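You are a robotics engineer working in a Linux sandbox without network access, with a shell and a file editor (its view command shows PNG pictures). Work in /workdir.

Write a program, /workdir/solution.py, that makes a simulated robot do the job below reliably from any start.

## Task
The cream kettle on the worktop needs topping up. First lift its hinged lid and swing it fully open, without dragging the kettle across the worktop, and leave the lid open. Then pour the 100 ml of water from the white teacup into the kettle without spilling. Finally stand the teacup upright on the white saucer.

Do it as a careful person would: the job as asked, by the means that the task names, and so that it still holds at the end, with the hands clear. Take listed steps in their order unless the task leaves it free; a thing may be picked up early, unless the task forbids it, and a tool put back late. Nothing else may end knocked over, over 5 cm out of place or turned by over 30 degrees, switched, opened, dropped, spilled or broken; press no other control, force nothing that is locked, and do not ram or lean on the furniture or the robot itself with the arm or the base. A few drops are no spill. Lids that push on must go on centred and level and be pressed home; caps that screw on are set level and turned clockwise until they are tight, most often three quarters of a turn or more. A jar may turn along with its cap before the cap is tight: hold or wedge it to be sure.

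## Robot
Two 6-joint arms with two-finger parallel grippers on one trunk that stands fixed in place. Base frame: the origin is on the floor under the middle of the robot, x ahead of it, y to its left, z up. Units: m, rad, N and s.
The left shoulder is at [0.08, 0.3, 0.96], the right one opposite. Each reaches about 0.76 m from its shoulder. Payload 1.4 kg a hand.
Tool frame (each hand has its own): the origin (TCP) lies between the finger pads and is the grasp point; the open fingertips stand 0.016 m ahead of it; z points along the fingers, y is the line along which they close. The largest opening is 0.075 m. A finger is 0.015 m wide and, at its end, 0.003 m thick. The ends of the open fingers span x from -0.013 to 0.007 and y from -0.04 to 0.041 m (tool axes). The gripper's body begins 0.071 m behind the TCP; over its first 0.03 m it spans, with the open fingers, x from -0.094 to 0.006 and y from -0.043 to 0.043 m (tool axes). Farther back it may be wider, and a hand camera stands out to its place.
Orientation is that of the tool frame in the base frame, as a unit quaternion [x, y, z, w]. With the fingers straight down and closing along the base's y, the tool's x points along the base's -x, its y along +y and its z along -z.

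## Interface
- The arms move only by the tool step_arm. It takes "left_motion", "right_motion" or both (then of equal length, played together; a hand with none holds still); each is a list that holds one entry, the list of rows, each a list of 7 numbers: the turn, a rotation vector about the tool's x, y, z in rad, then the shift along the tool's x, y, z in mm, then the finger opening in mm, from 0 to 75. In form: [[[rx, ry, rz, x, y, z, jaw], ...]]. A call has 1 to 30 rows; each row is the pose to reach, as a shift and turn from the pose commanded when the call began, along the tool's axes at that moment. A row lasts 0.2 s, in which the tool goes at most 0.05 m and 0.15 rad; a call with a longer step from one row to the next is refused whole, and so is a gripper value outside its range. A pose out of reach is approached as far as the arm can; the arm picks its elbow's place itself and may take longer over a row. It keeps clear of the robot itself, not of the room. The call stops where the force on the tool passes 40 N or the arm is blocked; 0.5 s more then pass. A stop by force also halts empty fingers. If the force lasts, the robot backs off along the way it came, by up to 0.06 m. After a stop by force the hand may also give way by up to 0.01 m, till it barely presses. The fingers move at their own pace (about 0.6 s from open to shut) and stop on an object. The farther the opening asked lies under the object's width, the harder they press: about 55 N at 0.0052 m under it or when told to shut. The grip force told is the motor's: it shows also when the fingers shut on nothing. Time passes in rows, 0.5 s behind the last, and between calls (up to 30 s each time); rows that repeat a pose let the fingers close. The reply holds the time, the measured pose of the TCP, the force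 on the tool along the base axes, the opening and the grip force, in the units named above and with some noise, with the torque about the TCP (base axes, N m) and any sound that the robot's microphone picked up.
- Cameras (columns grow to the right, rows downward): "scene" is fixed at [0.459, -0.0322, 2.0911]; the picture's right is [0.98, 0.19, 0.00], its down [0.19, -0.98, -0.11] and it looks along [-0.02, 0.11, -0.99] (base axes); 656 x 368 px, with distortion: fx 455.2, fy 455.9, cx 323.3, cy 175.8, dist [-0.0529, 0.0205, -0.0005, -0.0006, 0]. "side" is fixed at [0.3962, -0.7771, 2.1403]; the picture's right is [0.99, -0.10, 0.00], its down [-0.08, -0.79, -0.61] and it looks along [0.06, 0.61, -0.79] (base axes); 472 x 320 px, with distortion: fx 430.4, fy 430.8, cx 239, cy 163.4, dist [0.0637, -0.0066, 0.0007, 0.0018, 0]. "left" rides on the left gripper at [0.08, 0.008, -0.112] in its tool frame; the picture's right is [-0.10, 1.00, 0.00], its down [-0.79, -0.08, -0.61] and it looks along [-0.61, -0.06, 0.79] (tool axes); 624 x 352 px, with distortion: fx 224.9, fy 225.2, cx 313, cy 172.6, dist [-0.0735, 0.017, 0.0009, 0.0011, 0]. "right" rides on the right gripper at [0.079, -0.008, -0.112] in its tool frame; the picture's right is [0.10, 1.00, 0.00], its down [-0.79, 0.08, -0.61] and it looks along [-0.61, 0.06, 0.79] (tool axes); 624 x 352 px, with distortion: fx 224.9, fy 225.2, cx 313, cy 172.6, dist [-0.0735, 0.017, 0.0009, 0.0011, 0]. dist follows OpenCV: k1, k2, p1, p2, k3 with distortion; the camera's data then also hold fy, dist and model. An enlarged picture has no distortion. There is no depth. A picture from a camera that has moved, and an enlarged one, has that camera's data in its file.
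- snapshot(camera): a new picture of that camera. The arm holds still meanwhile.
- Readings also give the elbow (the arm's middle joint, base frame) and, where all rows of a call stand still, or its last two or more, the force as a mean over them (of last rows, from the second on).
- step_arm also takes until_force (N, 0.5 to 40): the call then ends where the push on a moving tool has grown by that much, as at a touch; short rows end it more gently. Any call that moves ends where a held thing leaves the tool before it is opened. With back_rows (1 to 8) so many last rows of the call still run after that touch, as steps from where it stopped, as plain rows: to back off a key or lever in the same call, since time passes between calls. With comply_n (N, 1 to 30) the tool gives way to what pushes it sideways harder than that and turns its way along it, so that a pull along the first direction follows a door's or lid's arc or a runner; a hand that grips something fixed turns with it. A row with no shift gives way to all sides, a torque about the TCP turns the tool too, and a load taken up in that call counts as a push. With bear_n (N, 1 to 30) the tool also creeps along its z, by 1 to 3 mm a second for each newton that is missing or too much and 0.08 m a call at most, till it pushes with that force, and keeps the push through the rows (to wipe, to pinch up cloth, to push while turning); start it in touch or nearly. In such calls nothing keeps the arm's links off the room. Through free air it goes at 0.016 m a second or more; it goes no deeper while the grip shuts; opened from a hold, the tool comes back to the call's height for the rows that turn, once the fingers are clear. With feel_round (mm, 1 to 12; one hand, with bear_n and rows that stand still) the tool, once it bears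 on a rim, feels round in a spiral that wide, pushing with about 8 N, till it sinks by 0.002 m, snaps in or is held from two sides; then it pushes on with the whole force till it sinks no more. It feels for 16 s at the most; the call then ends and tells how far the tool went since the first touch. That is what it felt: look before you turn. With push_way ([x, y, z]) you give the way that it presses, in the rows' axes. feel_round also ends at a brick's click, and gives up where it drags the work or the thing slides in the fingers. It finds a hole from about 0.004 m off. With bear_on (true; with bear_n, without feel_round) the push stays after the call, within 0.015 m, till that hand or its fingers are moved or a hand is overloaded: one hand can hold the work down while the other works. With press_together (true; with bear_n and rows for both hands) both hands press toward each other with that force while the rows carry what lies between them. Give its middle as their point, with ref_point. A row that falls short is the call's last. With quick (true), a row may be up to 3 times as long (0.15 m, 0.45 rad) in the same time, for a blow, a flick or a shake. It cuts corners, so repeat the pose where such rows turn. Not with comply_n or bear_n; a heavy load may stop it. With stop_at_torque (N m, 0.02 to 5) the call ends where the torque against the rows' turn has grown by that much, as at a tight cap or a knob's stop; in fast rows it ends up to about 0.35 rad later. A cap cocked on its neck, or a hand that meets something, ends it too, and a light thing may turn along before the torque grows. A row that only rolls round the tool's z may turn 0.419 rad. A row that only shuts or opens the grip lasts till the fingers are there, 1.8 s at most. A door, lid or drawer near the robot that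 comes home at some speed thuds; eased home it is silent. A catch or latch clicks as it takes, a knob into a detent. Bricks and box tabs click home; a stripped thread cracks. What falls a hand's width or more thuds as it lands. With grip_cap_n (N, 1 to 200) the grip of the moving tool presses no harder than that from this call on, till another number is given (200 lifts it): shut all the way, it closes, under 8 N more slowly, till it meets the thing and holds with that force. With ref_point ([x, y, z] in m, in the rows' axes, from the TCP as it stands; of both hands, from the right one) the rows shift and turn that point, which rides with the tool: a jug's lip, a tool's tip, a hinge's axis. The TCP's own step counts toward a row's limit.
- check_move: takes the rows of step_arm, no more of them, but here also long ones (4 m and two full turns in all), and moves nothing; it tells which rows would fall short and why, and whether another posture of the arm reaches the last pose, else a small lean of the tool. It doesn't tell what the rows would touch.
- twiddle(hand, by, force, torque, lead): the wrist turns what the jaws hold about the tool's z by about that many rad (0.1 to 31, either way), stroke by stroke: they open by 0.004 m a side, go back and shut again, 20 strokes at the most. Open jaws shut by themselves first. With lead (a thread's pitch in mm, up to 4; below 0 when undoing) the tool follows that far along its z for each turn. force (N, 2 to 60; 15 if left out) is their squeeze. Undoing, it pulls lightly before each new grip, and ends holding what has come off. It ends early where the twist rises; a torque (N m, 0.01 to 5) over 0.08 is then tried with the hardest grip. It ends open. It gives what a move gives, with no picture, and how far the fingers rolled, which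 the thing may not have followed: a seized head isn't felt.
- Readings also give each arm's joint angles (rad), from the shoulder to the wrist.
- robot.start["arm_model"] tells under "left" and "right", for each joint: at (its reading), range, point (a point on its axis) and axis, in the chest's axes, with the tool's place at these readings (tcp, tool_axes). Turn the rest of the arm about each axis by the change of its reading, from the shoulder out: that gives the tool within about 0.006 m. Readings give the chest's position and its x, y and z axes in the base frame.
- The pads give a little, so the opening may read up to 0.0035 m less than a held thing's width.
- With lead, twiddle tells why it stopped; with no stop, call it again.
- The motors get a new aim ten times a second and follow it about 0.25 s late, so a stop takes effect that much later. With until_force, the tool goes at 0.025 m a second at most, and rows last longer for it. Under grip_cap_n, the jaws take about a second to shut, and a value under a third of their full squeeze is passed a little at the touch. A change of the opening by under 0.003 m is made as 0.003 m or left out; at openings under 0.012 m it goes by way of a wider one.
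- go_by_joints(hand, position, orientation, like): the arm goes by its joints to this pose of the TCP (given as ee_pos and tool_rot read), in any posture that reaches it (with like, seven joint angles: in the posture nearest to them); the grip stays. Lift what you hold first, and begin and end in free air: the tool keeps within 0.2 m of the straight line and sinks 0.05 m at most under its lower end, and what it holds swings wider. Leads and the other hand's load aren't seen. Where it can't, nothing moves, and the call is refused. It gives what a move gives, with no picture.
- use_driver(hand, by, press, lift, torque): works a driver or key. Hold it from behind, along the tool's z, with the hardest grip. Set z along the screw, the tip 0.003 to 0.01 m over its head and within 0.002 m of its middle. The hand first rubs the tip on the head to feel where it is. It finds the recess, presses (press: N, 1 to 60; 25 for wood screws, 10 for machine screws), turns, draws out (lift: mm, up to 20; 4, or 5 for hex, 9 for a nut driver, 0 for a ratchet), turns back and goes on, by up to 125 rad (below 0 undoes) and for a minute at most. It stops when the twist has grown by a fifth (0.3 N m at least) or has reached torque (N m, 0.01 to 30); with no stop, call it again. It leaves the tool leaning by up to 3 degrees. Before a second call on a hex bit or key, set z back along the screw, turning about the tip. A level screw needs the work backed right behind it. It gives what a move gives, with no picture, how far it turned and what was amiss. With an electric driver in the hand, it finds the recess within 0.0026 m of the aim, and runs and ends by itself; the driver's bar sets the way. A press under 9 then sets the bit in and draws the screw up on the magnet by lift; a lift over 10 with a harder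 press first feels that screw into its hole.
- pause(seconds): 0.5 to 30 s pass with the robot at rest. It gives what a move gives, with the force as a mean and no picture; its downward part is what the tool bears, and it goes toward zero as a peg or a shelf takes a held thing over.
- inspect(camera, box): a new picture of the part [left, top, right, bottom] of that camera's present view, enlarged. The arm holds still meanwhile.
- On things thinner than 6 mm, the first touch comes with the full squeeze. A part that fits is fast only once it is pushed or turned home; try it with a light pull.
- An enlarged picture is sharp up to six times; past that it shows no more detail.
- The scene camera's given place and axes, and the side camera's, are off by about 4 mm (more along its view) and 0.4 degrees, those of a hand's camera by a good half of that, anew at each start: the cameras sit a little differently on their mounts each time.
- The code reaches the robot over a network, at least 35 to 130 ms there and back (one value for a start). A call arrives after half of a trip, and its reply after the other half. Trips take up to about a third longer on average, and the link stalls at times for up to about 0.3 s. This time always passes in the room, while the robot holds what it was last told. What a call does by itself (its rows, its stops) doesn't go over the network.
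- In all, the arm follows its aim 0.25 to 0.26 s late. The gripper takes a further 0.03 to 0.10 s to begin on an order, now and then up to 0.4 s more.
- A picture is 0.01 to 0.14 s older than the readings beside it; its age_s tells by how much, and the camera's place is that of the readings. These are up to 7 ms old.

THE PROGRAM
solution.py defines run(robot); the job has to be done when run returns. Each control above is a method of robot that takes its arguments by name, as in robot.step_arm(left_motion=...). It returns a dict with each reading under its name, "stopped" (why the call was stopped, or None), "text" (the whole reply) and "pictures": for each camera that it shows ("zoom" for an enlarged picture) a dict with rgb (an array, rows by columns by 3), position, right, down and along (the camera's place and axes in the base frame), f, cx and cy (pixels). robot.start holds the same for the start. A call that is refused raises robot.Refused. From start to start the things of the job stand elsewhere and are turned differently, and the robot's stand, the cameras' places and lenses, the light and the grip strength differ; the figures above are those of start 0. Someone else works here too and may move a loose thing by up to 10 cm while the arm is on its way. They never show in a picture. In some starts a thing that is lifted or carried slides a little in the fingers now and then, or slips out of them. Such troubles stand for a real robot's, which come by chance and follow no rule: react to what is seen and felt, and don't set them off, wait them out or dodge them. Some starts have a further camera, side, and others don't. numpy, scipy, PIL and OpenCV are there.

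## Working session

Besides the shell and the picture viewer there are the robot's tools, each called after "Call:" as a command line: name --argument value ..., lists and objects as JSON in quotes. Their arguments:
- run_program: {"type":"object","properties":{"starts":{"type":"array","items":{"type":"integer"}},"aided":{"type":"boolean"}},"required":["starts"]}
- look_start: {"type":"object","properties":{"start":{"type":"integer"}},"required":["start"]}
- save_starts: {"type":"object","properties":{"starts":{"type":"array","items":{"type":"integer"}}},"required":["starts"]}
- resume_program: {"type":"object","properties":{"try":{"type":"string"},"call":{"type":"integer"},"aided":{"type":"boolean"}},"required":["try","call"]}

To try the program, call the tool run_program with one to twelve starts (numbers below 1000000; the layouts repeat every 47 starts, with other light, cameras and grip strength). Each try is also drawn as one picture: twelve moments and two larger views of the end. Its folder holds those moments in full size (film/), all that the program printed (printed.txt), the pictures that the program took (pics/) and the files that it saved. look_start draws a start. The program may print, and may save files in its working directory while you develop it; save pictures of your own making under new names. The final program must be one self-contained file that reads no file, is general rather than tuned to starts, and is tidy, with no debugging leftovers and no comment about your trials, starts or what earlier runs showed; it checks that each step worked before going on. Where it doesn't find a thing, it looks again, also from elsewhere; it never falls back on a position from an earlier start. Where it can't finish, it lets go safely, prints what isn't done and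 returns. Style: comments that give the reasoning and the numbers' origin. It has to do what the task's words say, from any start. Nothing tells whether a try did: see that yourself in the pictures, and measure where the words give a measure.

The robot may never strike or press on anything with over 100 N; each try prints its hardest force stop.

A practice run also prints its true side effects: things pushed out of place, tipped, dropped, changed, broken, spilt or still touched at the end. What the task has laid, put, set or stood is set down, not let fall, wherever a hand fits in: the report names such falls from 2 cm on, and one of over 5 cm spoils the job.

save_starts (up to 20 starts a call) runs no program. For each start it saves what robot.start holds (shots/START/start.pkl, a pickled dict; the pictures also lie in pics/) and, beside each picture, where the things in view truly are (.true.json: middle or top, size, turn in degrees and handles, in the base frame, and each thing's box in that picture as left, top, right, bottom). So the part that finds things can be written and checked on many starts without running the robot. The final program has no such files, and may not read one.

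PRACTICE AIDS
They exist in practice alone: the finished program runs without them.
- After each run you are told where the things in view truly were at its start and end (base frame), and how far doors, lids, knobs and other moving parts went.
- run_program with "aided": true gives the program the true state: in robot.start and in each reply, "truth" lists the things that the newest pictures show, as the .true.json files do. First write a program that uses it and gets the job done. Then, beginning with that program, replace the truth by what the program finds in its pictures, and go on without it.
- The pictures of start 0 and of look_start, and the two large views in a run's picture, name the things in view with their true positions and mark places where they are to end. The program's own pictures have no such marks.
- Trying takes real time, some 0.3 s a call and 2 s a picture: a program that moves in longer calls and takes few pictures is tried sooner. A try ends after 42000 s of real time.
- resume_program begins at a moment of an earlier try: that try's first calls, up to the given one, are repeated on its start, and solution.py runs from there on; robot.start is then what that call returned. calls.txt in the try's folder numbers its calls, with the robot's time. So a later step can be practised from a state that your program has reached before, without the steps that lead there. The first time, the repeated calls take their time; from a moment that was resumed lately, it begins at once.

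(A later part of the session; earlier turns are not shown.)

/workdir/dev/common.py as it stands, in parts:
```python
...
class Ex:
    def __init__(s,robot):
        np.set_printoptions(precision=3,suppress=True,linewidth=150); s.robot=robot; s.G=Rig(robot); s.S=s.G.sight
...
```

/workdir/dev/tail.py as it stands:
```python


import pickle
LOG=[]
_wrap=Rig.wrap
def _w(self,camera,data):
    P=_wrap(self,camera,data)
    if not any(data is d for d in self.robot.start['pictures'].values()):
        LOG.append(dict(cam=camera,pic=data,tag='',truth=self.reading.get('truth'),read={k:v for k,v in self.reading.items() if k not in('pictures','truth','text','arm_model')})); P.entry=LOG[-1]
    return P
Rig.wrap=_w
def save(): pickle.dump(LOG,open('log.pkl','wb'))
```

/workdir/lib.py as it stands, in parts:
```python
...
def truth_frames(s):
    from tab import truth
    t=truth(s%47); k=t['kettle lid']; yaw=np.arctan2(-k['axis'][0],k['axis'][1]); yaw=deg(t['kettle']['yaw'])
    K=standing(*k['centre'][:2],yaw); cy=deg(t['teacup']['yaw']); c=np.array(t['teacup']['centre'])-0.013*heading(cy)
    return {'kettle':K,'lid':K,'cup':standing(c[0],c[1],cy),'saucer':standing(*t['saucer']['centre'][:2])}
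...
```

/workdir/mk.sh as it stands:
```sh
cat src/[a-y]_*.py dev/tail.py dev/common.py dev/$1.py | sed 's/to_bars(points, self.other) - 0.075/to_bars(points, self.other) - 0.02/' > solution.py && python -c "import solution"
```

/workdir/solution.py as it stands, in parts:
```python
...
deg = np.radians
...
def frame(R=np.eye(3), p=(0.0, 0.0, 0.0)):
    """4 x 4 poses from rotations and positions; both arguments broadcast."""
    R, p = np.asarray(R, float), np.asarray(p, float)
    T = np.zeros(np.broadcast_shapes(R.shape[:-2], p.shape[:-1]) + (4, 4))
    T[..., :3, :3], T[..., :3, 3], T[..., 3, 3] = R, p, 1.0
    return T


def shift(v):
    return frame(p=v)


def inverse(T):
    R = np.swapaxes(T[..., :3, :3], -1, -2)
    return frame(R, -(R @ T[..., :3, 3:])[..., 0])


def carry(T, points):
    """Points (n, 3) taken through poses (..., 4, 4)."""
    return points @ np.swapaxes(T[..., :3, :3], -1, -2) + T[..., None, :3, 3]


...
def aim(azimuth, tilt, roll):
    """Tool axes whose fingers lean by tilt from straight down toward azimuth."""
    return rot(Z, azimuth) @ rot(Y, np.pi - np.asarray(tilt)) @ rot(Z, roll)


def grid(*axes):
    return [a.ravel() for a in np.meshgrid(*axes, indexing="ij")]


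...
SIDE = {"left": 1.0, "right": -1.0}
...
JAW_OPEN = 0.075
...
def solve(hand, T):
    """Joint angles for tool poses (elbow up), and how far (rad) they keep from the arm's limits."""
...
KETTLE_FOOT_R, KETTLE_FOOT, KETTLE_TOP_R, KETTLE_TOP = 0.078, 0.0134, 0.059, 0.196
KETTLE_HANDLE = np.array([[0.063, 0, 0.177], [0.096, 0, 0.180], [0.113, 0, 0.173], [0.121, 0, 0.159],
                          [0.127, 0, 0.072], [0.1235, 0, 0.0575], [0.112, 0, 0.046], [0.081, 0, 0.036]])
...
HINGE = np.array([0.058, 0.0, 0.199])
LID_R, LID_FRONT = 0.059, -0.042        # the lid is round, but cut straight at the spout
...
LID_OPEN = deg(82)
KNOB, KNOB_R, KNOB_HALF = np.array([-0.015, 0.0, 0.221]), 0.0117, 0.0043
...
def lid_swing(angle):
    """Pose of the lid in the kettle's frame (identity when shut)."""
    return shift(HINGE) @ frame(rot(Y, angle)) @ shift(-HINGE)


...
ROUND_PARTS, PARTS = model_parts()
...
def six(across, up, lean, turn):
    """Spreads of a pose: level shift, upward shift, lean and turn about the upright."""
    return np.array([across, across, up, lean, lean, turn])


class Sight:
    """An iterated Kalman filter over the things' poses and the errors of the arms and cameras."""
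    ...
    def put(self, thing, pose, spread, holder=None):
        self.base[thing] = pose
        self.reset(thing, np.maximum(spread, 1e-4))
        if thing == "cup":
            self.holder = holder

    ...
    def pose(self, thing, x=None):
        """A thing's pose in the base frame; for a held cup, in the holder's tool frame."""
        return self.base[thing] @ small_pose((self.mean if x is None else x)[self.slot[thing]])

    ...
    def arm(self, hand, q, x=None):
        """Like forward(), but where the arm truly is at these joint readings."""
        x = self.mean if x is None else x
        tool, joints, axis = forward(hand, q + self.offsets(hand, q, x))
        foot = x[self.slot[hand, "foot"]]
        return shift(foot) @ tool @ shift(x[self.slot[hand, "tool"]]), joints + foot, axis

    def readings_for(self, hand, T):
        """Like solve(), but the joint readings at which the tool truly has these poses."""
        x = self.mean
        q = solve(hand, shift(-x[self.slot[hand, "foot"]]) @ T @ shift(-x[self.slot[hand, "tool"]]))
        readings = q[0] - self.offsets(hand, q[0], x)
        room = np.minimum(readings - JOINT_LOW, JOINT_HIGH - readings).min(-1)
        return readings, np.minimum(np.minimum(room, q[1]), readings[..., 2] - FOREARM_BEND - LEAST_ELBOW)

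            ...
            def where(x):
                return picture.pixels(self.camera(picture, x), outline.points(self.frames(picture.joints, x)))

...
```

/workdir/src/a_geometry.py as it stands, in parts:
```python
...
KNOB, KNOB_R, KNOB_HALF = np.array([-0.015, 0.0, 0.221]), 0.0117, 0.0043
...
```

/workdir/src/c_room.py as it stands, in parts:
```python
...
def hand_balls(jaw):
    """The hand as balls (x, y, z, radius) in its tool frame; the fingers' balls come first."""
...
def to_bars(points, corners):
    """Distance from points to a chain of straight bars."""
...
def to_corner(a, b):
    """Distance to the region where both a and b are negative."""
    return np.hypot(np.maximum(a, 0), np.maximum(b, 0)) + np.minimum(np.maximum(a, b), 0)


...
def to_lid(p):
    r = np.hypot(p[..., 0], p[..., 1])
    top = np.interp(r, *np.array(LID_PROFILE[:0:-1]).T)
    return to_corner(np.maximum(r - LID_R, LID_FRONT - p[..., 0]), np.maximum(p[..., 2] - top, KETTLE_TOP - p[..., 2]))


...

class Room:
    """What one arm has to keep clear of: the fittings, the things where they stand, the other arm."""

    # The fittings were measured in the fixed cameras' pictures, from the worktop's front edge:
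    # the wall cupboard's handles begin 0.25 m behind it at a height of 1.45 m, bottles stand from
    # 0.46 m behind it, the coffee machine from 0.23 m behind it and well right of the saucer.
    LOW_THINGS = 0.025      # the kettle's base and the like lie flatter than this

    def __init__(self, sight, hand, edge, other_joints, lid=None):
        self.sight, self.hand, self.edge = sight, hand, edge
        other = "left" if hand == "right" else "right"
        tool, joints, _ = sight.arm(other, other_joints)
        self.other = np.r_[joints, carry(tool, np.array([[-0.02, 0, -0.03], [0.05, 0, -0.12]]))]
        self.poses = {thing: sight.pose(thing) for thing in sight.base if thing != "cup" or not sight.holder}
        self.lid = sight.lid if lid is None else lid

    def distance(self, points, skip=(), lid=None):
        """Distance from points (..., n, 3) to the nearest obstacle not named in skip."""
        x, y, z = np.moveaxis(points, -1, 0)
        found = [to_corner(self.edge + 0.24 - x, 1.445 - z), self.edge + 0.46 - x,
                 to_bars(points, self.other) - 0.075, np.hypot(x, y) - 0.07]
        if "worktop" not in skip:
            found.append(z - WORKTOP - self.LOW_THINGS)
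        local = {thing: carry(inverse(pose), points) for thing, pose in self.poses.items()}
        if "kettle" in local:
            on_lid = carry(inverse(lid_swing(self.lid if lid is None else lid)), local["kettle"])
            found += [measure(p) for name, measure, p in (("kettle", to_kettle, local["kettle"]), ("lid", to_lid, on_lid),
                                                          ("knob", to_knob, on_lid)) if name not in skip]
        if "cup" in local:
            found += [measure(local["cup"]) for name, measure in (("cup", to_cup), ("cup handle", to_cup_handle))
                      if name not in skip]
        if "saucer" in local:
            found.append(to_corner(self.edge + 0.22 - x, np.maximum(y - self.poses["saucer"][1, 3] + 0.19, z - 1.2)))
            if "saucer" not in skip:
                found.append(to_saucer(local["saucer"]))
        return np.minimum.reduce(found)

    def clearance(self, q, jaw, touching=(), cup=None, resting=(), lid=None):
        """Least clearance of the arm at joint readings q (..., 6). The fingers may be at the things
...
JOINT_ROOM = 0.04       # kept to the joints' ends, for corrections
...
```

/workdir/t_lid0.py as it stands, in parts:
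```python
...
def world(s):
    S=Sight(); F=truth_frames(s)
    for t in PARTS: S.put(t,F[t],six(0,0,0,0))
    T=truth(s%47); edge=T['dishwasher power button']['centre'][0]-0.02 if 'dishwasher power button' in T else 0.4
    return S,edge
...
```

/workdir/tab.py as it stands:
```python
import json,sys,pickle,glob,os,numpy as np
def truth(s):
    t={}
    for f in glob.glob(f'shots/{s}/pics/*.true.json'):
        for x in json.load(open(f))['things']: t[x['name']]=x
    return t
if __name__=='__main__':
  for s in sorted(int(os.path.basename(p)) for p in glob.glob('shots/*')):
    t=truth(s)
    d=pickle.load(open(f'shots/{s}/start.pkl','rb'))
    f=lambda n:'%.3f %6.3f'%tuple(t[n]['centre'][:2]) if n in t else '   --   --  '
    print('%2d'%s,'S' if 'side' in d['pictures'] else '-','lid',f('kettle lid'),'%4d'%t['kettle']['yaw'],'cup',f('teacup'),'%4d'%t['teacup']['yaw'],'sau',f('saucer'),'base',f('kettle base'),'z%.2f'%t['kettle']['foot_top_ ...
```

```bash
cd /workdir && python - <<'E'
import re
s=open('src/c_room.py').read()
s=s.replace('''class Room:
    """What one arm''','''def to_hand(p, jaw):
    """The same shape as hand_balls(), with the gap between the fingers counted as solid."""
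    x, y, z = p[..., 0], np.abs(p[..., 1]), p[..., 2]
    side = np.maximum(np.maximum(x - 0.007, -0.096 - x), (1.237 * (z - 0.0145) - 0.008 - x) / 1.59)
    fingers = to_corner(np.maximum(side, np.maximum(z - 0.017, -0.088 - z)),
                        y - jaw / 2 - np.clip(0.003 + 0.317 * (0.0145 - z), 0.003, 0.026))
    rail = to_corner(np.abs(x + 0.044) - 0.052, to_corner(y - 0.046, np.abs(z + 0.074) - 0.014))
    return np.minimum.reduce([fingers, rail, to_bars(p, np.array([[-0.044, 0, -0.1], [-0.044, 0, -0.166]])) - 0.035,
                              to_bars(p, np.array([[0, 0, -0.12], [0.087, 0, -0.12]])) - 0.019])


def other(hand):
    return "left" if hand == "right" else "right"


class Room:
    """What one arm''')
s=s.replace('''    def __init__(self, sight, hand, edge, other_joints, lid=None):
        self.sight, self.hand, self.edge = sight, hand, edge
        other = "left" if hand == "right" else "right"
        tool, joints, _ = sight.arm(other, other_joints)
        self.other = np.r_[joints, carry(tool, np.array([[-0.02, 0, -0.03], [0.05, 0, -0.12]]))]
''','''    def __init__(self, sight, hand, edge, other_joints, other_jaw=JAW_OPEN, lid=None):
        self.sight, self.hand, self.edge = sight, hand, edge
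        tool, self.other_links, axis = sight.arm(other(hand), other_joints)
        self.into_other, self.other_jaw = inverse(tool), other_jaw
        self.other_motor = self.other_links[-1] + 0.05 * axis
''')
s=s.replace('''                 to_bars(points, self.other) - 0.075, np.hypot(x, y) - 0.07]
''','''                 np.hypot(x, y) - 0.07, to_bars(points, self.other_links) - 0.055,
                 np.linalg.norm(points - self.other_motor, axis=-1) - 0.04,
                 to_hand(carry(self.into_other, points), self.other_jaw)]
''')
open('src/c_room.py','w').write(s)
E
echo 'cat src/[a-y]_*.py dev/tail.py dev/common.py dev/$1.py > solution.py && python -c "import solution"' > mk.sh
cat > src/d_lid_plans.py <<'E'


# ---------------------------------------------------------------------------- choosing how to open the lid
# The lid has a catch that takes more than the kettle weighs, so one hand steadies the kettle while
# the other lifts the knob. Past the catch the lid swings freely, and it stays up only at its stop.
# Where the knob leaves the arm's reach on the way, the other hand pushes on from underneath.

PARK = {hand: solve(hand, frame(aim(0.9 * SIDE[hand], 0.8, 0), [0.25, 0.55 * SIDE[hand], 1.12]))[0] for hand in SIDE}
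KNOB_JAW, HANDLE_JAW = 0.045, 0.046         # 11 mm to spare on each side
KNOB_IN_HAND = np.array([-0.002, 0.0, 0.005])   # well on the pads, with the fingertips 2 mm or more over the lid
FINGERTIP = np.array([0.003, 0.0, 0.014])
SPOUT_TOP = np.array([-0.065, 0.0, 0.1955])     # where FINGERTIP is when it bears on the middle of the spout
SWING = np.linspace(0, LID_OPEN, 9)
STAND_OFF = 0.055


def rate(room, poses, jaw, **how):
    """Joint readings for tool poses (..., 4, 4), the room to the arm's limits and the clearance."""
    q, space = room.sight.readings_for(room.hand, poses)
    clear = np.full(space.shape, -1.0)
    within = space > 0
    if within.any():
        how = {k: v[within] if k == "cup" and v.ndim > 2 else v for k, v in how.items()}
        clear[within] = room.clearance(q[within], jaw, **how)
    return q, space, clear


def ease(space, clear, least=0.004):
    """Worth of a pose, up to 2: more than 0.4 rad and 18 mm to spare are of no further use."""
    worth = np.minimum(space, 0.4) / 0.4 + np.minimum(clear, 0.018) / 0.018
    return np.where((space > JOINT_ROOM) & (clear > least), worth, -np.inf)


def backed(poses, distance):
    return poses @ shift([0, 0, -distance])


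def on_knob(grip, angle):
    """Tool pose in the kettle's frame. A grip is an azimuth and the fingers' tilt to the shut and
    to the open lid: in between, the knob pivots between the pads."""
    azimuth, first, last = np.moveaxis(np.asarray(grip), -1, 0)
    tilt = first + (last - first) * angle / LID_OPEN
    return lid_swing(angle) @ frame(aim(azimuth, tilt, 0.0), KNOB) @ shift(-KNOB_IN_HAND)


def knob_grips(room):
    """Grips on the knob as (worth, grip, how far it can swing the lid), one for each way of coming at it."""
    kettle = room.poses["kettle"]
    grips = np.stack(grid(deg(np.arange(0, 360, 7.5)), deg([52, 62, 72, 80, 87]), deg(np.arange(87, -20, -13))), -1)
    worth = ease(*rate(room, kettle @ backed(on_knob(grips, 0.0), STAND_OFF), KNOB_JAW, lid=0.0)[1:])
    best, reach = np.full(len(grips), -np.inf), np.zeros(len(grips))
    for angle in SWING:
        alive = np.flatnonzero(np.isfinite(worth))
        poses = kettle @ on_knob(grips[alive], angle)
        here = ease(*rate(room, poses, KNOB_JAW, touching=("knob", "lid"), lid=angle)[1:])
        worth[alive] = np.minimum(worth[alive], here)
        if angle > deg(28):
            # Going all the way is worth most; a steep or a pivoting grip is less sure.
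            total = (worth + (2.0 if angle == LID_OPEN else angle) - 0.6 * np.maximum(deg(72) - grips[:, 1], 0)
                     - 0.35 * np.abs(grips[:, 2] - grips[:, 1]))
            reach[total > best] = angle
            best = np.maximum(best, total)
    order = best.reshape(-1, 9).argmax(1) + 9 * np.arange(len(best) // 9)
    return [(best[i], grips[i], reach[i]) for i in order if np.isfinite(best[i])]


def steadying_poses():
    """Ways to hold the kettle down, in its frame: kind, opening, poses, where each begins, worth."""
    azimuth, tilt, roll = grid(deg(np.arange(0, 360, 7.5)), deg([45, 55, 65, 75, 83]), deg([0, -35, 35, -70, 70]))
    spout = frame(aim(azimuth, tilt, roll), SPOUT_TOP) @ shift(-FINGERTIP)
    azimuth, tilt, height = grid(deg(np.arange(0, 360, 7.5)), deg([50, 62, 74, 86]), [0.105, 0.125, 0.145])
    bar = np.c_[np.interp(height, KETTLE_HANDLE[[4, 3], 2], KETTLE_HANDLE[[4, 3], 0]), 0 * height, height]
    handle = frame(aim(azimuth, tilt, 0.0), bar) @ shift([0.003, 0, 0.004])
    # The spout lies in front of the knob, so a plain push does; the handle has to be twisted, too.
    return [("spout", 0.0, spout, shift(0.025 * Z) @ backed(spout, 0.02), 1.0 - 0.2 * np.abs(roll)),
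            ("handle", HANDLE_JAW, handle, backed(handle, STAND_OFF), np.zeros(len(handle)))]


def under_lid(turn, angle):
    """Poses in the kettle's frame at which shut fingers with these axes just bear the lid from below."""
    spot = HINGE + [-0.07, 0, KETTLE_TOP - HINGE[2]]
    lid = lid_swing(angle)
    poses = frame(turn, carry(lid, spot[None])[0]) @ shift(-FINGERTIP)
    balls = hand_balls(0.0)
    p = carry(inverse(lid) @ poses, balls[:, :3])
    beneath = np.maximum(np.hypot(p[..., 0], p[..., 1]) - LID_R, LID_FRONT - p[..., 0]) < balls[:, 3]
    depth = np.where(beneath, p[..., 2] + balls[:, 3] - KETTLE_TOP, 0.0).max(-1)
    return shift(-depth[..., None] * lid[:3, 2]) @ poses


def plan_push(room, start):
    """Axes of the fingers that push the lid on from the angle start, with their worth."""
    kettle = room.poses["kettle"]
    turns = aim(*grid(deg(np.arange(-82.5, 83, 7.5)), deg([60, 75, 90, 105]), deg([0, -45, 45, -80, 80])))
    first = under_lid(turns, start - deg(4))
    worth = ease(*rate(room, kettle @ backed(first, STAND_OFF), 0.0, lid=start)[1:])
    worth = np.minimum(worth, ease(*rate(room, kettle @ first, 0.0, touching=("lid", "knob"), lid=start)[1:]))
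    alone = Room(room.sight, room.hand, room.edge, PARK[other(room.hand)])
    for angle in np.linspace(start, LID_OPEN + deg(4), 4):
        poses = under_lid(turns, angle)
        worth = np.minimum(worth, ease(*rate(alone, kettle @ poses, 0.0, touching=("lid", "knob"), lid=angle)[1:]))
        # The fingertip, and not an edge farther back, should do the pushing, and end on the lid.
        tips = carry(inverse(lid_swing(angle)) @ poses, FINGERTIP[None])[:, 0]
        worth -= 10 * np.maximum(KETTLE_TOP - tips[:, 2] - 0.006, 0)
    return worth.max(), turns[worth.argmax()]


def plan_lid(sight, edge, steadied=True):
    """The best way to open the lid as a dict, or None."""
    kettle = sight.pose("kettle")
    options, holds = [], {}
    for hand in SIDE:
        room = Room(sight, hand, edge, PARK[other(hand)])
        options += [(worth, hand, grip, reach) for worth, grip, reach in knob_grips(room)]
        holds[hand] = []
        for kind, jaw, poses, starts, worth in steadying_poses():
            worth = worth + np.minimum(ease(*rate(room, kettle @ starts, jaw, lid=0.0)[1:]),
                                       ease(*rate(room, kettle @ poses, jaw, touching=("kettle",), lid=deg(6))[1:]))
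            keep = np.argsort(-worth)[:min(np.isfinite(worth).sum(), 150)]
            holds[hand] += [(kind, jaw, poses[keep], starts[keep], worth[keep])] * (len(keep) > 0)

    best, pushes = None, {}
    for worth, hand, grip, reach in sorted(options, key=lambda option: -option[0]):
        if best and worth + 3.0 * steadied < best["worth"] + 0.2:
            break
        plan = {"worth": worth, "hand": hand, "grip": grip, "reach": reach, "hold": None, "push": None}

        def beside(angle):
            q = sight.readings_for(hand, kettle @ on_knob(grip, angle))[0]
            return Room(sight, other(hand), edge, q, KNOB_JAW)

        if steadied:
            room, top = beside(deg(3)), -np.inf
            for kind, jaw, poses, starts, alone in holds[other(hand)]:
                both = alone + ease(*rate(room, kettle @ poses, jaw, touching=("kettle",), lid=deg(6))[1:]) - 2.0
                if both.max() > top:
                    top, i = both.max(), both.argmax()
                    plan["hold"] = (kind, jaw, poses[i], starts[i])
            plan["worth"] += top
        if reach < LID_OPEN and np.isfinite(plan["worth"]) and (not best or plan["worth"] > best["worth"]):
            value, plan["push"] = plan_push(beside(reach), reach)
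            plan["worth"] += (value - 2.0) / 2
        if np.isfinite(plan["worth"]) and (not best or plan["worth"] > best["worth"]):
            best = plan
    return best
E
cat > t_lid.py <<'E'
from lib import *
from tab import truth
import time,sys
def world(s):
    S=Sight(); F=truth_frames(s)
    for t in PARTS: S.put(t,F[t],six(0,0,0,0))
    T=truth(s%47); edge=T['dishwasher power button']['centre'][0]-0.02 if 'dishwasher power button' in T else 0.4
    return S,edge
def ang(R):
    z=R[:3,2]; az=np.arctan2(z[1],z[0]); ti=np.arccos(-z[2]); r=aim(az,ti,0).T@R[:3,:3]
    return np.round(np.degrees([az,ti,np.arctan2(r[1,0],r[0,0])])).astype(int).tolist()
if __name__=='__main__':
  for s in [int(a) for a in sys.argv[1:]] or range(47):
    S,edge=world(s); K=S.pose('kettle'); t=time.time(); p=plan_lid(S,edge)
    print('%2d'%s,np.round(K[:2,3],2),'%4.0f'%np.degrees(np.arctan2(K[1,0],K[0,0])),'%.1fs'%(time.time()-t),end=' ')
    if p is None: print('NONE'); continue
    print('%.1f'%p['worth'],p['hand'][0],np.round(np.degrees(p['grip'])).astype(int).tolist(),'to %.0f'%np.degrees(p['reach']),p['hold'][0],ang(p['hold'][2]),'' if p['push'] is None else ang(p['push']))
E
export OMP_NUM_THREADS=1; (python t_lid.py $(seq 0 23) > /tmp/a.txt &  python t_lid.py $(seq 24 46) > /tmp/b.txt; wait); cat /tmp/a.txt /tmp/b.txt
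```

```text
 0 [0.6  0.14]  -71 0.3s 6.6 r [105, 87, 87] to 82 spout [22, 75, 0] 
 1 [0.59 0.01]   11 0.2s NONE
 2 [ 0.47 -0.16]  169 1.3s 5.9 l [112, 80, 74] to 82 spout [-105, 65, 70] 
 3 [0.64 0.04]   57 0.2s 6.8 l [248, 80, 74] to 82 spout [-8, 83, 0] 
 4 [0.68 0.04]  -87 0.1s 6.3 r [112, 87, 87] to 82 spout [68, 83, 0] 
 5 [ 0.65 -0.02] -127 0.3s 6.4 r [142, 80, 48] to 82 spout [90, 83, -70] 
 6 [ 0.72 -0.04]  159 0.1s 5.0 r [225, 87, 74] to 82 handle [-165, 86, 0] 
 7 [0.64 0.08] -155 0.5s 5.8 l [105, 80, 74] to 82 handle [-120, 74, 0] 
 8 [ 0.64 -0.11]  -76 0.2s 6.8 r [82, 80, 74] to 82 spout [15, 83, 0] 
 9 [0.62 0.  ]   45 0.2s 6.8 l [255, 80, 87] to 82 spout [-8, 83, 0] 
10 [ 0.56 -0.08]  147 0.7s 6.4 l [150, 80, 35] to 82 spout [-83, 83, 35] 
11 [0.55 0.03]  -29 0.4s 6.8 r [90, 80, 87] to 82 spout [7, 75, 0] 
12 [ 0.67 -0.04]  176 0.3s 5.5 r [210, 80, 48] to 82 handle [180, 86, 0] 
13 [0.55 0.14]  127 0.5s 6.8 l [248, 80, 74] to 82 spout [-67, 83, 0] 
14 [0.66 0.08]  134 0.3s 5.2 r [255, 87, 87] to 82 handle [-105, 86, 0] 
15 [0.57 0.01] -169 1.0s 5.8 l [112, 80, 74] to 82 handle [-120, 74, 0] 
16 [ 0.61 -0.03] -159 0.7s 5.8 l [105, 80, 74] to 82 handle [-120, 62, 0] 
17 [0.61 0.03]   45 0.2s 6.8 l [255, 80, 87] to 82 spout [-8, 83, 0] 
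18 [0.65 0.07]  153 0.3s 5.5 r [240, 87, 87] to 82 handle [-142, 62, 0] 
19 [ 0.74 -0.15]  160 0.1s 5.2 r [210, 87, 48] to 82 handle [165, 86, 0] 
20 [0.67 0.06]   98 0.2s 6.8 l [248, 80, 74] to 82 spout [-67, 83, 0] 
21 [0.73 0.09]  113 0.1s NONE
22 [0.6  0.02]  129 0.5s 6.7 l [240, 80, 61] to 82 spout [-67, 83, 0] 
23 [ 0.68 -0.01]   80 0.1s 6.7 l [262, 87, 87] to 82 spout [-30, 83, 0] 
24 [ 0.6  -0.06]  117 0.5s 6.7 l [225, 80, 48] to 82 spout [-53, 83, 0] 
25 [ 0.58 -0.06] -164 1.0s 5.8 l [112, 80, 74] to 82 handle [-120, 62, 0] 
26 [0.55 0.03]   21 0.4s 6.8 l [262, 80, 87] to 82 spout [-8, 83, 0] 
27 [ 0.63 -0.01]   29 0.3s 4.6 l [278, 87, 87] to 31 spout [-8, 83, 0] [38, 90, -80]
28 [ 0.59 -0.01]   -3 0.3s NONE
29 [0.67 0.07]   15 0.1s NONE
30 [0.61 0.04] -131 0.6s 6.6 r [150, 80, 35] to 82 spout [75, 83, 0] 
31 [0.65 0.11] -180 0.4s 5.7 l [135, 80, 48] to 82 handle [-105, 74, 0] 
32 [0.66 0.05] -180 0.3s 5.6 l [142, 80, 48] to 82 handle [-105, 74, 0] 
33 [0.54 0.  ]  -21 0.4s 6.8 r [98, 80, 87] to 82 spout [-8, 83, 0] 
34 [0.68 0.05]   27 0.1s NONE
35 [ 0.59 -0.08] -176 0.9s 5.7 l [128, 80, 61] to 82 handle [-120, 74, 0] 
36 [0.64 0.04]  -59 0.2s 6.7 r [90, 87, 87] to 82 spout [-8, 83, 0] 
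37 [ 0.7 -0.1] -171 0.1s 5.3 r [210, 87, 48] to 82 handle [158, 74, 0] 
38 [ 0.52 -0.12] -171 1.3s 5.8 l [105, 80, 74] to 82 handle [-120, 62, 0] 
39 [0.71 0.07] -123 0.2s 5.7 l [90, 87, 87] to 82 handle [-165, 86, 0] 
40 [0.7  0.02] -165 0.1s 5.0 l [142, 87, 61] to 82 handle [-120, 74, 0] 
41 [0.57 0.05]   -2 0.5s 4.3 l [315, 87, 87] to 31 spout [15, 83, 70] [38, 75, -80]
42 [ 0.62 -0.03]   45 0.2s 6.8 l [262, 80, 87] to 82 spout [-8, 83, 0] 
43 [0.59 0.01]  120 0.4s 6.8 l [248, 80, 74] to 82 spout [-53, 83, 0] 
44 [ 0.65 -0.01] -134 0.4s 5.8 l [105, 80, 74] to 82 handle [-165, 86, 0] 
45 [0.66 0.02] -100 0.2s 6.6 r [112, 87, 87] to 82 spout [68, 83, 0] 
46 [0.67 0.04]   53 0.2s 6.6 l [255, 87, 87] to 82 spout [-8, 83, 0] 
```

```bash
cd /workdir && cat > t_tmp.py <<'E'
from t_lid import *
for s in (1,28,29,34,21):
    sight,edge=world(s); kettle=sight.pose('kettle'); print('==',s)
    for hand in SIDE:
        room=Room(sight,hand,edge,PARK[other(hand)])
        opts=knob_grips(room)
        for worth,grip,reach in [o for o in opts if o[1][1]>deg(75)][:12]:
            def beside(angle): return Room(sight, other(hand), edge, sight.readings_for(hand, kettle @ on_knob(grip, angle))[0], KNOB_JAW)
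            kind,jaw,poses,starts,w=steadying_poses()[0]
            q,sp,cl=rate(beside(deg(3)),kettle@poses,0.,touching=('kettle',),lid=deg(6)); cl[sp<.04]=-1; i=cl.argmax()
            print(hand[0],'%.1f'%worth,np.round(np.degrees(grip)),round(np.degrees(reach)),'hold %.4f'%cl[i],ang(poses[i]),'push %.1f'%plan_push(beside(reach),reach)[0])
E
python t_tmp.py
```

```text
== 1
== 28
== 29
== 34
== 21
l 2.9 [218.  87.  61.] 82 hold -1.0000 [0, 45, 0] push -inf
l 3.1 [225.  87.  74.] 82 hold -1.0000 [0, 45, 0] push -inf
l 3.2 [232.  87.  87.] 82 hold -1.0000 [0, 45, 0] push -inf
l 3.1 [240.  87.  87.] 82 hold -1.0000 [0, 45, 0] push -inf
```

```bash
cd /workdir && cat > t_tmp.py <<'E'
from t_lid import *
for s in (1,28,29,34):
    sight,edge=world(s); kettle=sight.pose('kettle'); print('==',s)
    for hand in SIDE:
        room=Room(sight,hand,edge,PARK[other(hand)])
        for az in range(-90,91,15):
          out=[]
          for ti in (72,87):
            g=deg([az,ti,87]); R=[rate(room,(kettle@on_knob(g,deg(a)))[None],KNOB_JAW,touching=('knob','lid'),lid=deg(a))[1:] for a in (0,10,20,30,41)]
            out.append(' '.join('%5.2f/%3.0f'%(r[0][0],max(r[1][0]*1000,-99)) for r in R))
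          if s in (28,29) and az*SIDE[hand]<=15: print(hand[0],'%4d'%az,' | '.join(out))
E
python t_tmp.py
```

```text
== 1
== 28
l  -90 -0.77/-99 -0.99/-99 -1.20/-99 -1.36/-99 -1.47/-99 |  0.06/ 17 -0.34/-99 -0.49/-99 -0.63/-99 -0.79/-99
l  -75 -0.32/-99 -0.54/-99 -0.77/-99 -0.99/-99 -1.22/-99 |  0.48/ 17  0.34/ 18 -0.30/-99 -0.54/-99 -0.82/-99
l  -60  0.39/ 14 -0.30/-99 -0.56/-99 -0.83/-99 -1.14/-99 |  0.79/ 17  0.62/ 19  0.19/ 19 -0.45/-99 -0.81/-99
l  -45  0.61/ 14  0.16/ 23 -0.46/-99 -0.78/-99 -1.14/-99 |  1.02/ 17  0.75/ 21  0.34/ 21 -0.42/-99 -0.83/-99
l  -30  0.68/ 14  0.24/ 24 -0.45/-99 -0.80/-99 -1.21/-99 |  1.07/ 17  0.79/ 22  0.34/ 22 -0.46/-99 -0.92/-99
l  -15  0.63/ 14  0.10/ 25 -0.53/-99 -0.91/-99 -1.36/-99 |  1.04/ 17  0.73/ 24  0.17/ 24 -0.57/-99 -1.07/-99
l    0  0.46/ 14 -0.34/-99 -0.71/-99 -1.11/-99 -1.58/-99 |  0.87/ 17  0.55/ 27 -0.33/-99 -0.76/-99 -1.29/-99
l   15 -0.16/-99 -0.60/-99 -0.99/-99 -1.40/-99 -1.87/-99 |  0.54/ 17  0.13/ 24 -0.60/-99 -1.06/-99 -1.59/-99
r  -15 -0.18/-99 -0.60/-99 -0.98/-99 -1.38/-99 -1.83/-99 |  0.46/ 17  0.13/ 24 -0.60/-99 -1.05/-99 -1.56/-99
r    0  0.50/ 14 -0.31/-99 -0.67/-99 -1.06/-99 -1.50/-99 |  0.78/ 17  0.59/ 27 -0.30/-99 -0.72/-99 -1.23/-99
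r   15  0.70/ 14  0.24/ 25 -0.47/-99 -0.83/-99 -1.26/-99 |  1.09/ 17  0.79/ 24  0.30/ 24 -0.50/-99 -0.98/-99
r   30  0.76/ 14  0.39/ 24 -0.36/-99 -0.69/-99 -1.08/-99 |  1.14/ 17  0.87/ 22  0.48/ 22 -0.36/-99 -0.80/-99
r   45  0.73/ 14  0.38/ 23 -0.34/-99 -0.64/-99 -0.98/-99 |  1.11/ 17  0.86/ 21  0.51/ 21 -0.29/-99 -0.69/-99
r   60  0.57/ 14  0.18/ 23 -0.40/-99 -0.66/-99 -0.95/-99 |  0.87/ 17  0.77/ 19  0.44/ 19 -0.30/-99 -0.63/-99
r   75  0.18/ 14 -0.36/-99 -0.57/-99 -0.77/-99 -0.98/-99 |  0.55/ 17  0.53/ 18  0.23/ 18 -0.36/-99 -0.62/-99
r   90 -0.55/-99 -0.74/-99 -0.90/-99 -1.03/-99 -1.10/-99 |  0.25/ 17  0.18/ 17 -0.30/-99 -0.43/-99 -0.58/-99
== 29
l  -90 -0.73/-99 -0.90/-99 -1.04/-99 -1.15/-99 -1.21/-99 | -0.18/-99 -0.38/-99 -0.52/-99 -0.66/-99 -0.81/-99
l  -75 -0.38/-99 -0.58/-99 -0.78/-99 -0.97/-99 -1.18/-99 |  0.50/ 17  0.19/ 18 -0.36/-99 -0.58/-99 -0.83/-99
l  -60  0.16/ 14 -0.40/-99 -0.64/-99 -0.90/-99 -1.18/-99 |  0.74/ 17  0.47/ 19 -0.25/-99 -0.53/-99 -0.86/-99
l  -45  0.37/ 14 -0.32/-99 -0.60/-99 -0.90/-99 -1.25/-99 |  0.85/ 17  0.57/ 21 -0.01/-99 -0.55/-99 -0.95/-99
l  -30  0.38/ 14 -0.34/-99 -0.65/-99 -0.99/-99 -1.39/-99 |  0.86/ 17  0.54/ 22 -0.27/-99 -0.65/-99 -1.10/-99
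l  -15  0.21/ 14 -0.45/-99 -0.80/-99 -1.17/-99 -1.61/-99 |  0.77/ 17  0.37/ 24 -0.42/-99 -0.83/-99 -1.32/-99
l    0 -0.34/-99 -0.68/-99 -1.05/-99 -1.45/-99 -1.91/-99 |  0.55/ 17 -0.27/-99 -0.66/-99 -1.11/-99 -1.63/-99
l   15 -0.66/-99 -1.04/-99 -1.43/-99 -1.84/-99 -2.30/-99 |  0.07/ 17 -0.58/-99 -1.03/-99 -1.50/-99 -2.03/-99
r  -15 -0.68/-99 -1.06/-99 -1.49/-99 -1.97/-99 -2.53/-99 | -0.28/-99 -0.62/-99 -1.05/-99 -1.56/-99 -2.18/-99
r    0 -0.51/-99 -0.87/-99 -1.29/-99 -1.75/-99 -2.31/-99 |  0.27/ 17 -0.44/-99 -0.86/-99 -1.35/-99 -1.97/-99
r   15 -0.44/-99 -0.79/-99 -1.19/-99 -1.64/-99 -2.17/-99 |  0.38/ 17 -0.37/-99 -0.77/-99 -1.24/-99 -1.83/-99
r   30 -0.48/-99 -0.82/-99 -1.20/-99 -1.62/-99 -2.13/-99 |  0.31/ 17 -0.39/-99 -0.77/-99 -1.22/-99 -1.77/-99
r   45 -0.63/-99 -0.95/-99 -1.31/-99 -1.71/-99 -2.16/-99 | -0.07/-99 -0.52/-99 -0.87/-99 -1.28/-99 -1.79/-99
r   60 -0.90/-99 -1.21/-99 -1.54/-99 -1.90/-99 -2.30/-99 | -0.47/-99 -0.73/-99 -1.06/-99 -1.43/-99 -1.88/-99
r   75 -1.33/-99 -1.64/-99 -1.96/-99 -2.27/-99 -2.60/-99 | -0.79/-99 -1.04/-99 -1.33/-99 -1.66/-99 -2.05/-99
r   90 -2.11/-99 -2.46/-99 -2.80/-99 -3.12/-99 -3.45/-99 | -1.51/-99 -1.76/-99 -2.03/-99 -2.33/-99 -2.67/-99
== 34
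```

```bash
cd /workdir && python - <<'E'
s=open('src/d_lid_plans.py').read()
s=s.replace('SWING = np.linspace(0, LID_OPEN, 9)','SWING = np.r_[deg([0, 9, 17, 23, 30, 40, 50, 60, 71]), LID_OPEN]')
a=s.index('def on_knob'); b=s.index('def steadying_poses')
s=s[:a]+'''def on_knob(grip, angle):
    """Tool pose in the kettle's frame. A grip is an azimuth, the fingers' tilt to the shut lid, and
    the rate at which that tilt changes as the lid swings, the knob pivoting between the pads."""
    azimuth, tilt, pivot = np.moveaxis(np.asarray(grip), -1, 0)
    return lid_swing(angle) @ frame(aim(azimuth, tilt + pivot * angle, 0.0), KNOB) @ shift(-KNOB_IN_HAND)


def knob_grips(room):
    """Grips on the knob as (worth, grip, how far it can swing the lid), one for each way of coming at it."""
    kettle, balls = room.poses["kettle"], hand_balls(2 * KNOB_R)
    pivots = np.r_[np.arange(-1.2, 0.1, 0.15), 0.15, 0.35, 0.6]
    grips = np.stack(grid(deg(np.arange(0, 360, 7.5)), deg([52, 62, 72, 80, 87]), pivots), -1)
    worth = ease(*rate(room, kettle @ backed(on_knob(grips, 0.0), STAND_OFF), KNOB_JAW, lid=0.0)[1:])
    best, reach = np.full(len(grips), -np.inf), np.zeros(len(grips))
    for angle in SWING:
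        alive = np.flatnonzero(np.isfinite(worth))
        poses = on_knob(grips[alive], angle)
        here = ease(*rate(room, kettle @ poses, KNOB_JAW, touching=("knob", "lid"), lid=angle)[1:])
        over_lid = (to_lid(carry(inverse(lid_swing(angle)) @ poses, balls[:, :3])) - balls[:, 3]).min(-1)
        worth[alive] = np.minimum(worth[alive], np.where(over_lid > 0.001, here, -np.inf))
        if angle > deg(15):
            # Going all the way is worth most; a steep or a pivoting grip is less sure.
            total = (worth + (2.5 if angle == LID_OPEN else 2.5 * min(angle, 0.7))
                     - 0.6 * np.maximum(deg(72) - grips[:, 1], 0) - 0.35 * np.abs(grips[:, 2]) * angle)
            reach[total > best] = angle
            best = np.maximum(best, total)
    order = best.reshape(-1, len(pivots)).argmax(1) + np.arange(0, len(best), len(pivots))
    return [(best[i], grips[i], reach[i]) for i in order if np.isfinite(best[i])]


'''+s[b:]
s=s.replace("spot = HINGE + [-0.07, 0,","spot = HINGE + [-0.08, 0,")
open('src/d_lid_plans.py','w').write(s)
E
sed -i "s/np.round(np.degrees(p\['grip'\])).astype(int).tolist()/np.round(p['grip']*[57.3,57.3,1],2).tolist()/" t_lid.py
export OMP_NUM_THREADS=1; python t_lid.py 1 27 28 29 34 41 33 26 11 40 6 19
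```

```text
 1 [0.59 0.01]   11 0.5s 5.8 l [300.02, 87.01, 0.15] to 30 spout [-8, 83, 35] [38, 90, -80]
27 [ 0.63 -0.01]   29 0.4s 6.0 l [270.02, 80.01, 0.35] to 40 spout [-8, 83, 0] [38, 90, -80]
28 [ 0.59 -0.01]   -3 1.3s 5.6 r [45.0, 80.01, 0.6] to 40 spout [-22, 83, -70] [-60, 90, 80]
29 [0.67 0.07]   15 1.3s NONE
34 [0.68 0.05]   27 1.1s NONE
41 [0.57 0.05]   -2 1.1s 5.8 l [307.52, 87.01, 0.15] to 30 spout [75, 83, -70] [45, 75, -80]
33 [0.54 0.  ]  -21 0.5s 7.2 r [97.51, 87.01, -0.0] to 82 spout [-8, 83, 0] 
26 [0.55 0.03]   21 0.5s 7.1 l [270.02, 80.01, 0.15] to 82 spout [-8, 83, 0] 
11 [0.55 0.03]  -29 0.5s 7.3 r [97.51, 80.01, -0.0] to 82 spout [7, 75, 0] 
40 [0.7  0.02] -165 0.1s 5.5 l [142.51, 87.01, -0.3] to 82 handle [-120, 74, 0] 
 6 [ 0.72 -0.04]  159 0.1s 5.5 r [225.02, 87.01, -0.15] to 82 handle [-165, 86, 0] 
19 [ 0.74 -0.15]  160 0.1s 5.7 r [210.02, 87.01, -0.45] to 82 handle [165, 86, 0] 
```

```bash
cd /workdir && cat > t_tmp.py <<'E'
from t_lid import *
for s in (29,34):
    sight,edge=world(s); kettle=sight.pose('kettle'); print('==',s)
    for hand in SIDE:
        room=Room(sight,hand,edge,PARK[other(hand)])
        opts=knob_grips(room)
        for worth,grip,reach in [o for o in opts if o[1][1]>deg(85)][:14]:
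            def beside(angle): return Room(sight, other(hand), edge, sight.readings_for(hand, kettle @ on_knob(grip, angle))[0], KNOB_JAW)
            kind,jaw,poses,starts,w=steadying_poses()[0]
            q,sp,cl=rate(beside(deg(3)),kettle@poses,0.,touching=('kettle',),lid=deg(6)); cl[sp<.04]=-1; i=cl.argmax()
            turns = aim(*grid(deg(np.arange(-82.5, 83, 7.5)), deg([60, 75, 90, 105]), deg([0, -45, 45, -80, 80])))
            e=sight.readings_for(other(hand),kettle@under_lid(turns,deg(86)))[1]
            print(hand[0],'%.1f'%worth,np.round(grip*[57.3,57.3,1],1),round(np.degrees(reach)),'hold %.4f'%cl[i],ang(poses[i]),'push %.1f'%plan_push(beside(reach),reach)[0],'%.2f'%e.max(),ang(turns[e.argmax()]))
E
python t_tmp.py
```

```text
== 29
l 1.8 [277.5  87.    0.6] 17 hold 0.0229 [-15, 83, 70] push -inf -0.02 [30, 105, -80]
l 2.2 [285.   87.    0.6] 23 hold 0.0229 [-15, 83, 70] push -inf -0.02 [30, 105, -80]
l 2.4 [292.5  87.    0.4] 17 hold 0.0229 [-15, 83, 70] push -inf -0.02 [30, 105, -80]
l 2.5 [300.   87.    0.4] 17 hold 0.0209 [0, 83, 70] push -inf -0.02 [30, 105, -80]
l 2.5 [3.075e+02 8.700e+01 2.000e-01] 17 hold 0.0192 [7, 83, 70] push -inf -0.02 [30, 105, -80]
l 2.6 [3.15e+02 8.70e+01 2.00e-01] 17 hold 0.0162 [15, 83, 70] push -inf -0.02 [30, 105, -80]
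l 2.6 [3.225e+02 8.700e+01 2.000e-01] 17 hold 0.0132 [23, 83, 70] push -inf -0.02 [30, 105, -80]
l 2.6 [330.   87.    0.4] 17 hold 0.0097 [38, 83, 70] push -inf -0.02 [30, 105, -80]
l 2.6 [337.5  87.    0.4] 17 hold 0.0069 [45, 83, 70] push -inf -0.02 [30, 105, -80]
l 2.6 [345.   87.    0.6] 17 hold 0.0023 [38, 83, 70] push -inf -0.02 [30, 105, -80]
l 2.4 [352.5  87.    0.6] 17 hold -0.0009 [53, 83, 70] push -inf -0.02 [30, 105, -80]
== 34
l 1.7 [270.   87.    0.6] 17 hold 0.0229 [-15, 83, 70] push -inf -0.27 [15, 105, -80]
l 2.1 [277.5  87.    0.6] 17 hold 0.0229 [-15, 83, 70] push -inf -0.27 [15, 105, -80]
l 2.2 [285.   87.    0.4] 17 hold 0.0229 [-15, 83, 70] push -inf -0.27 [15, 105, -80]
l 2.4 [292.5  87.    0.4] 17 hold 0.0229 [-15, 83, 70] push -inf -0.27 [15, 105, -80]
l 2.5 [300.   87.    0.4] 17 hold 0.0209 [0, 83, 70] push -inf -0.27 [15, 105, -80]
l 2.5 [307.5  87.    0.4] 17 hold 0.0188 [7, 83, 70] push -inf -0.27 [15, 105, -80]
l 2.5 [315.   87.    0.4] 17 hold 0.0158 [23, 83, 70] push -inf -0.27 [15, 105, -80]
l 2.4 [322.5  87.    0.6] 17 hold 0.0125 [23, 83, 70] push -inf -0.27 [15, 105, -80]
l 2.3 [330.   87.    0.6] 17 hold 0.0092 [38, 83, 70] push -inf -0.27 [15, 105, -80]
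l 1.8 [337.5  87.    0.6] 17 hold 0.0059 [38, 83, 70] push -inf -0.27 [15, 105, -80]
```

```bash
cd /workdir && python - <<'E'
s=open('src/d_lid_plans.py').read()
a=s.index('def under_lid'); b=s.index('def plan_lid')
s=s[:a]+'''def under_lid(push, angle):
    """Poses in the kettle's frame at which shut fingers just bear the lid from below. A push is the
    tool's azimuth, tilt and roll, and how far from the hinge and to the side it ends on the lid."""
    azimuth, tilt, roll, last, side = np.moveaxis(np.asarray(push), -1, 0)
    radius = 0.085 + (last - 0.085) * np.clip(angle / LID_OPEN, 0, 1)
    lid, balls = lid_swing(angle), hand_balls(0.0)
    spot = lid @ shift(np.stack([HINGE[0] - radius, side, KETTLE_TOP + 0 * side], -1))
    poses = frame(aim(azimuth, tilt, roll), spot[..., :3, 3]) @ shift(-FINGERTIP)
    p = carry(inverse(lid) @ poses, balls[:, :3])
    beneath = np.maximum(np.hypot(p[..., 0], p[..., 1]) - LID_R, LID_FRONT - p[..., 0]) < balls[:, 3]
    depth = np.where(beneath, p[..., 2] + balls[:, 3] - KETTLE_TOP, 0.0).max(-1)
    return shift(-depth[..., None] * lid[:3, 2]) @ poses


def plan_push(room, start):
    """The best push that takes the lid over at the angle start, with its worth."""
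    kettle = room.poses["kettle"]
    pushes = np.stack(grid(deg(np.arange(-82.5, 83, 7.5)), deg([65, 80, 92, 104]), deg([0, -45, 45, -80, 80]),
                           [0.08, 0.055, 0.035], [0.0, -0.025, 0.025]), -1)
    alone = Room(room.sight, room.hand, room.edge, PARK[other(room.hand)])
    stages = [(alone, angle, 0.0) for angle in np.linspace(LID_OPEN + deg(4), start, 4)]
    worth = np.full(len(pushes), np.inf)
    for where, angle, back in stages + [(room, start - deg(3), 0.0), (room, start - deg(3), STAND_OFF)]:
        pushes, worth = pushes[worth > -np.inf], worth[worth > -np.inf]
        poses = under_lid(pushes, angle)
        here = ease(*rate(where, kettle @ backed(poses, back), 0.0, touching=("lid", "knob"), lid=angle)[1:])
        # The fingertip, and not an edge farther back, should do the pushing.
        tips = carry(inverse(lid_swing(angle)) @ poses, FINGERTIP[None])[:, 0]
        worth = np.minimum(worth, here - 20 * np.maximum(KETTLE_TOP - tips[:, 2] - 0.006, 0))
        if not np.isfinite(worth).any():
            return -np.inf, None
    worth += 6 * (pushes[:, 3] - 0.08) - 4 * np.abs(pushes[:, 4])
    return worth.max(), pushes[worth.argmax()]


'''+s[b:]
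open('src/d_lid_plans.py','w').write(s)
E
sed -i "s/ang(p\['push'\])/np.round(p['push']*[57.3,57.3,57.3,1,1],3).tolist()/" t_lid.py
export OMP_NUM_THREADS=1; python t_lid.py 1 27 28 29 34 41
```

```text
 1 [0.59 0.01]   11 0.8s 5.9 l [300.02, 87.01, 0.15] to 30 spout [-8, 83, 35] [-7.501, 80.006, 80.006, 0.08, 0.0]
27 [ 0.63 -0.01]   29 0.6s 6.0 l [270.02, 80.01, 0.35] to 40 spout [-8, 83, 0] [37.503, 92.007, -80.006, 0.08, 0.0]
28 [ 0.59 -0.01]   -3 3.8s 5.6 r [60.0, 80.01, 0.35] to 23 spout [0, 83, -35] [-22.502, 80.006, 80.006, 0.08, 0.0]
29 [0.67 0.07]   15 0.9s 4.7 l [285.02, 87.01, 0.6] to 23 spout [15, 83, 0] [30.002, 104.008, -80.006, 0.08, -0.025]
34 [0.68 0.05]   27 0.6s NONE
41 [0.57 0.05]   -2 2.3s 5.9 l [307.52, 87.01, 0.15] to 30 spout [75, 83, -70] [30.002, 80.006, -80.006, 0.08, 0.0]
```

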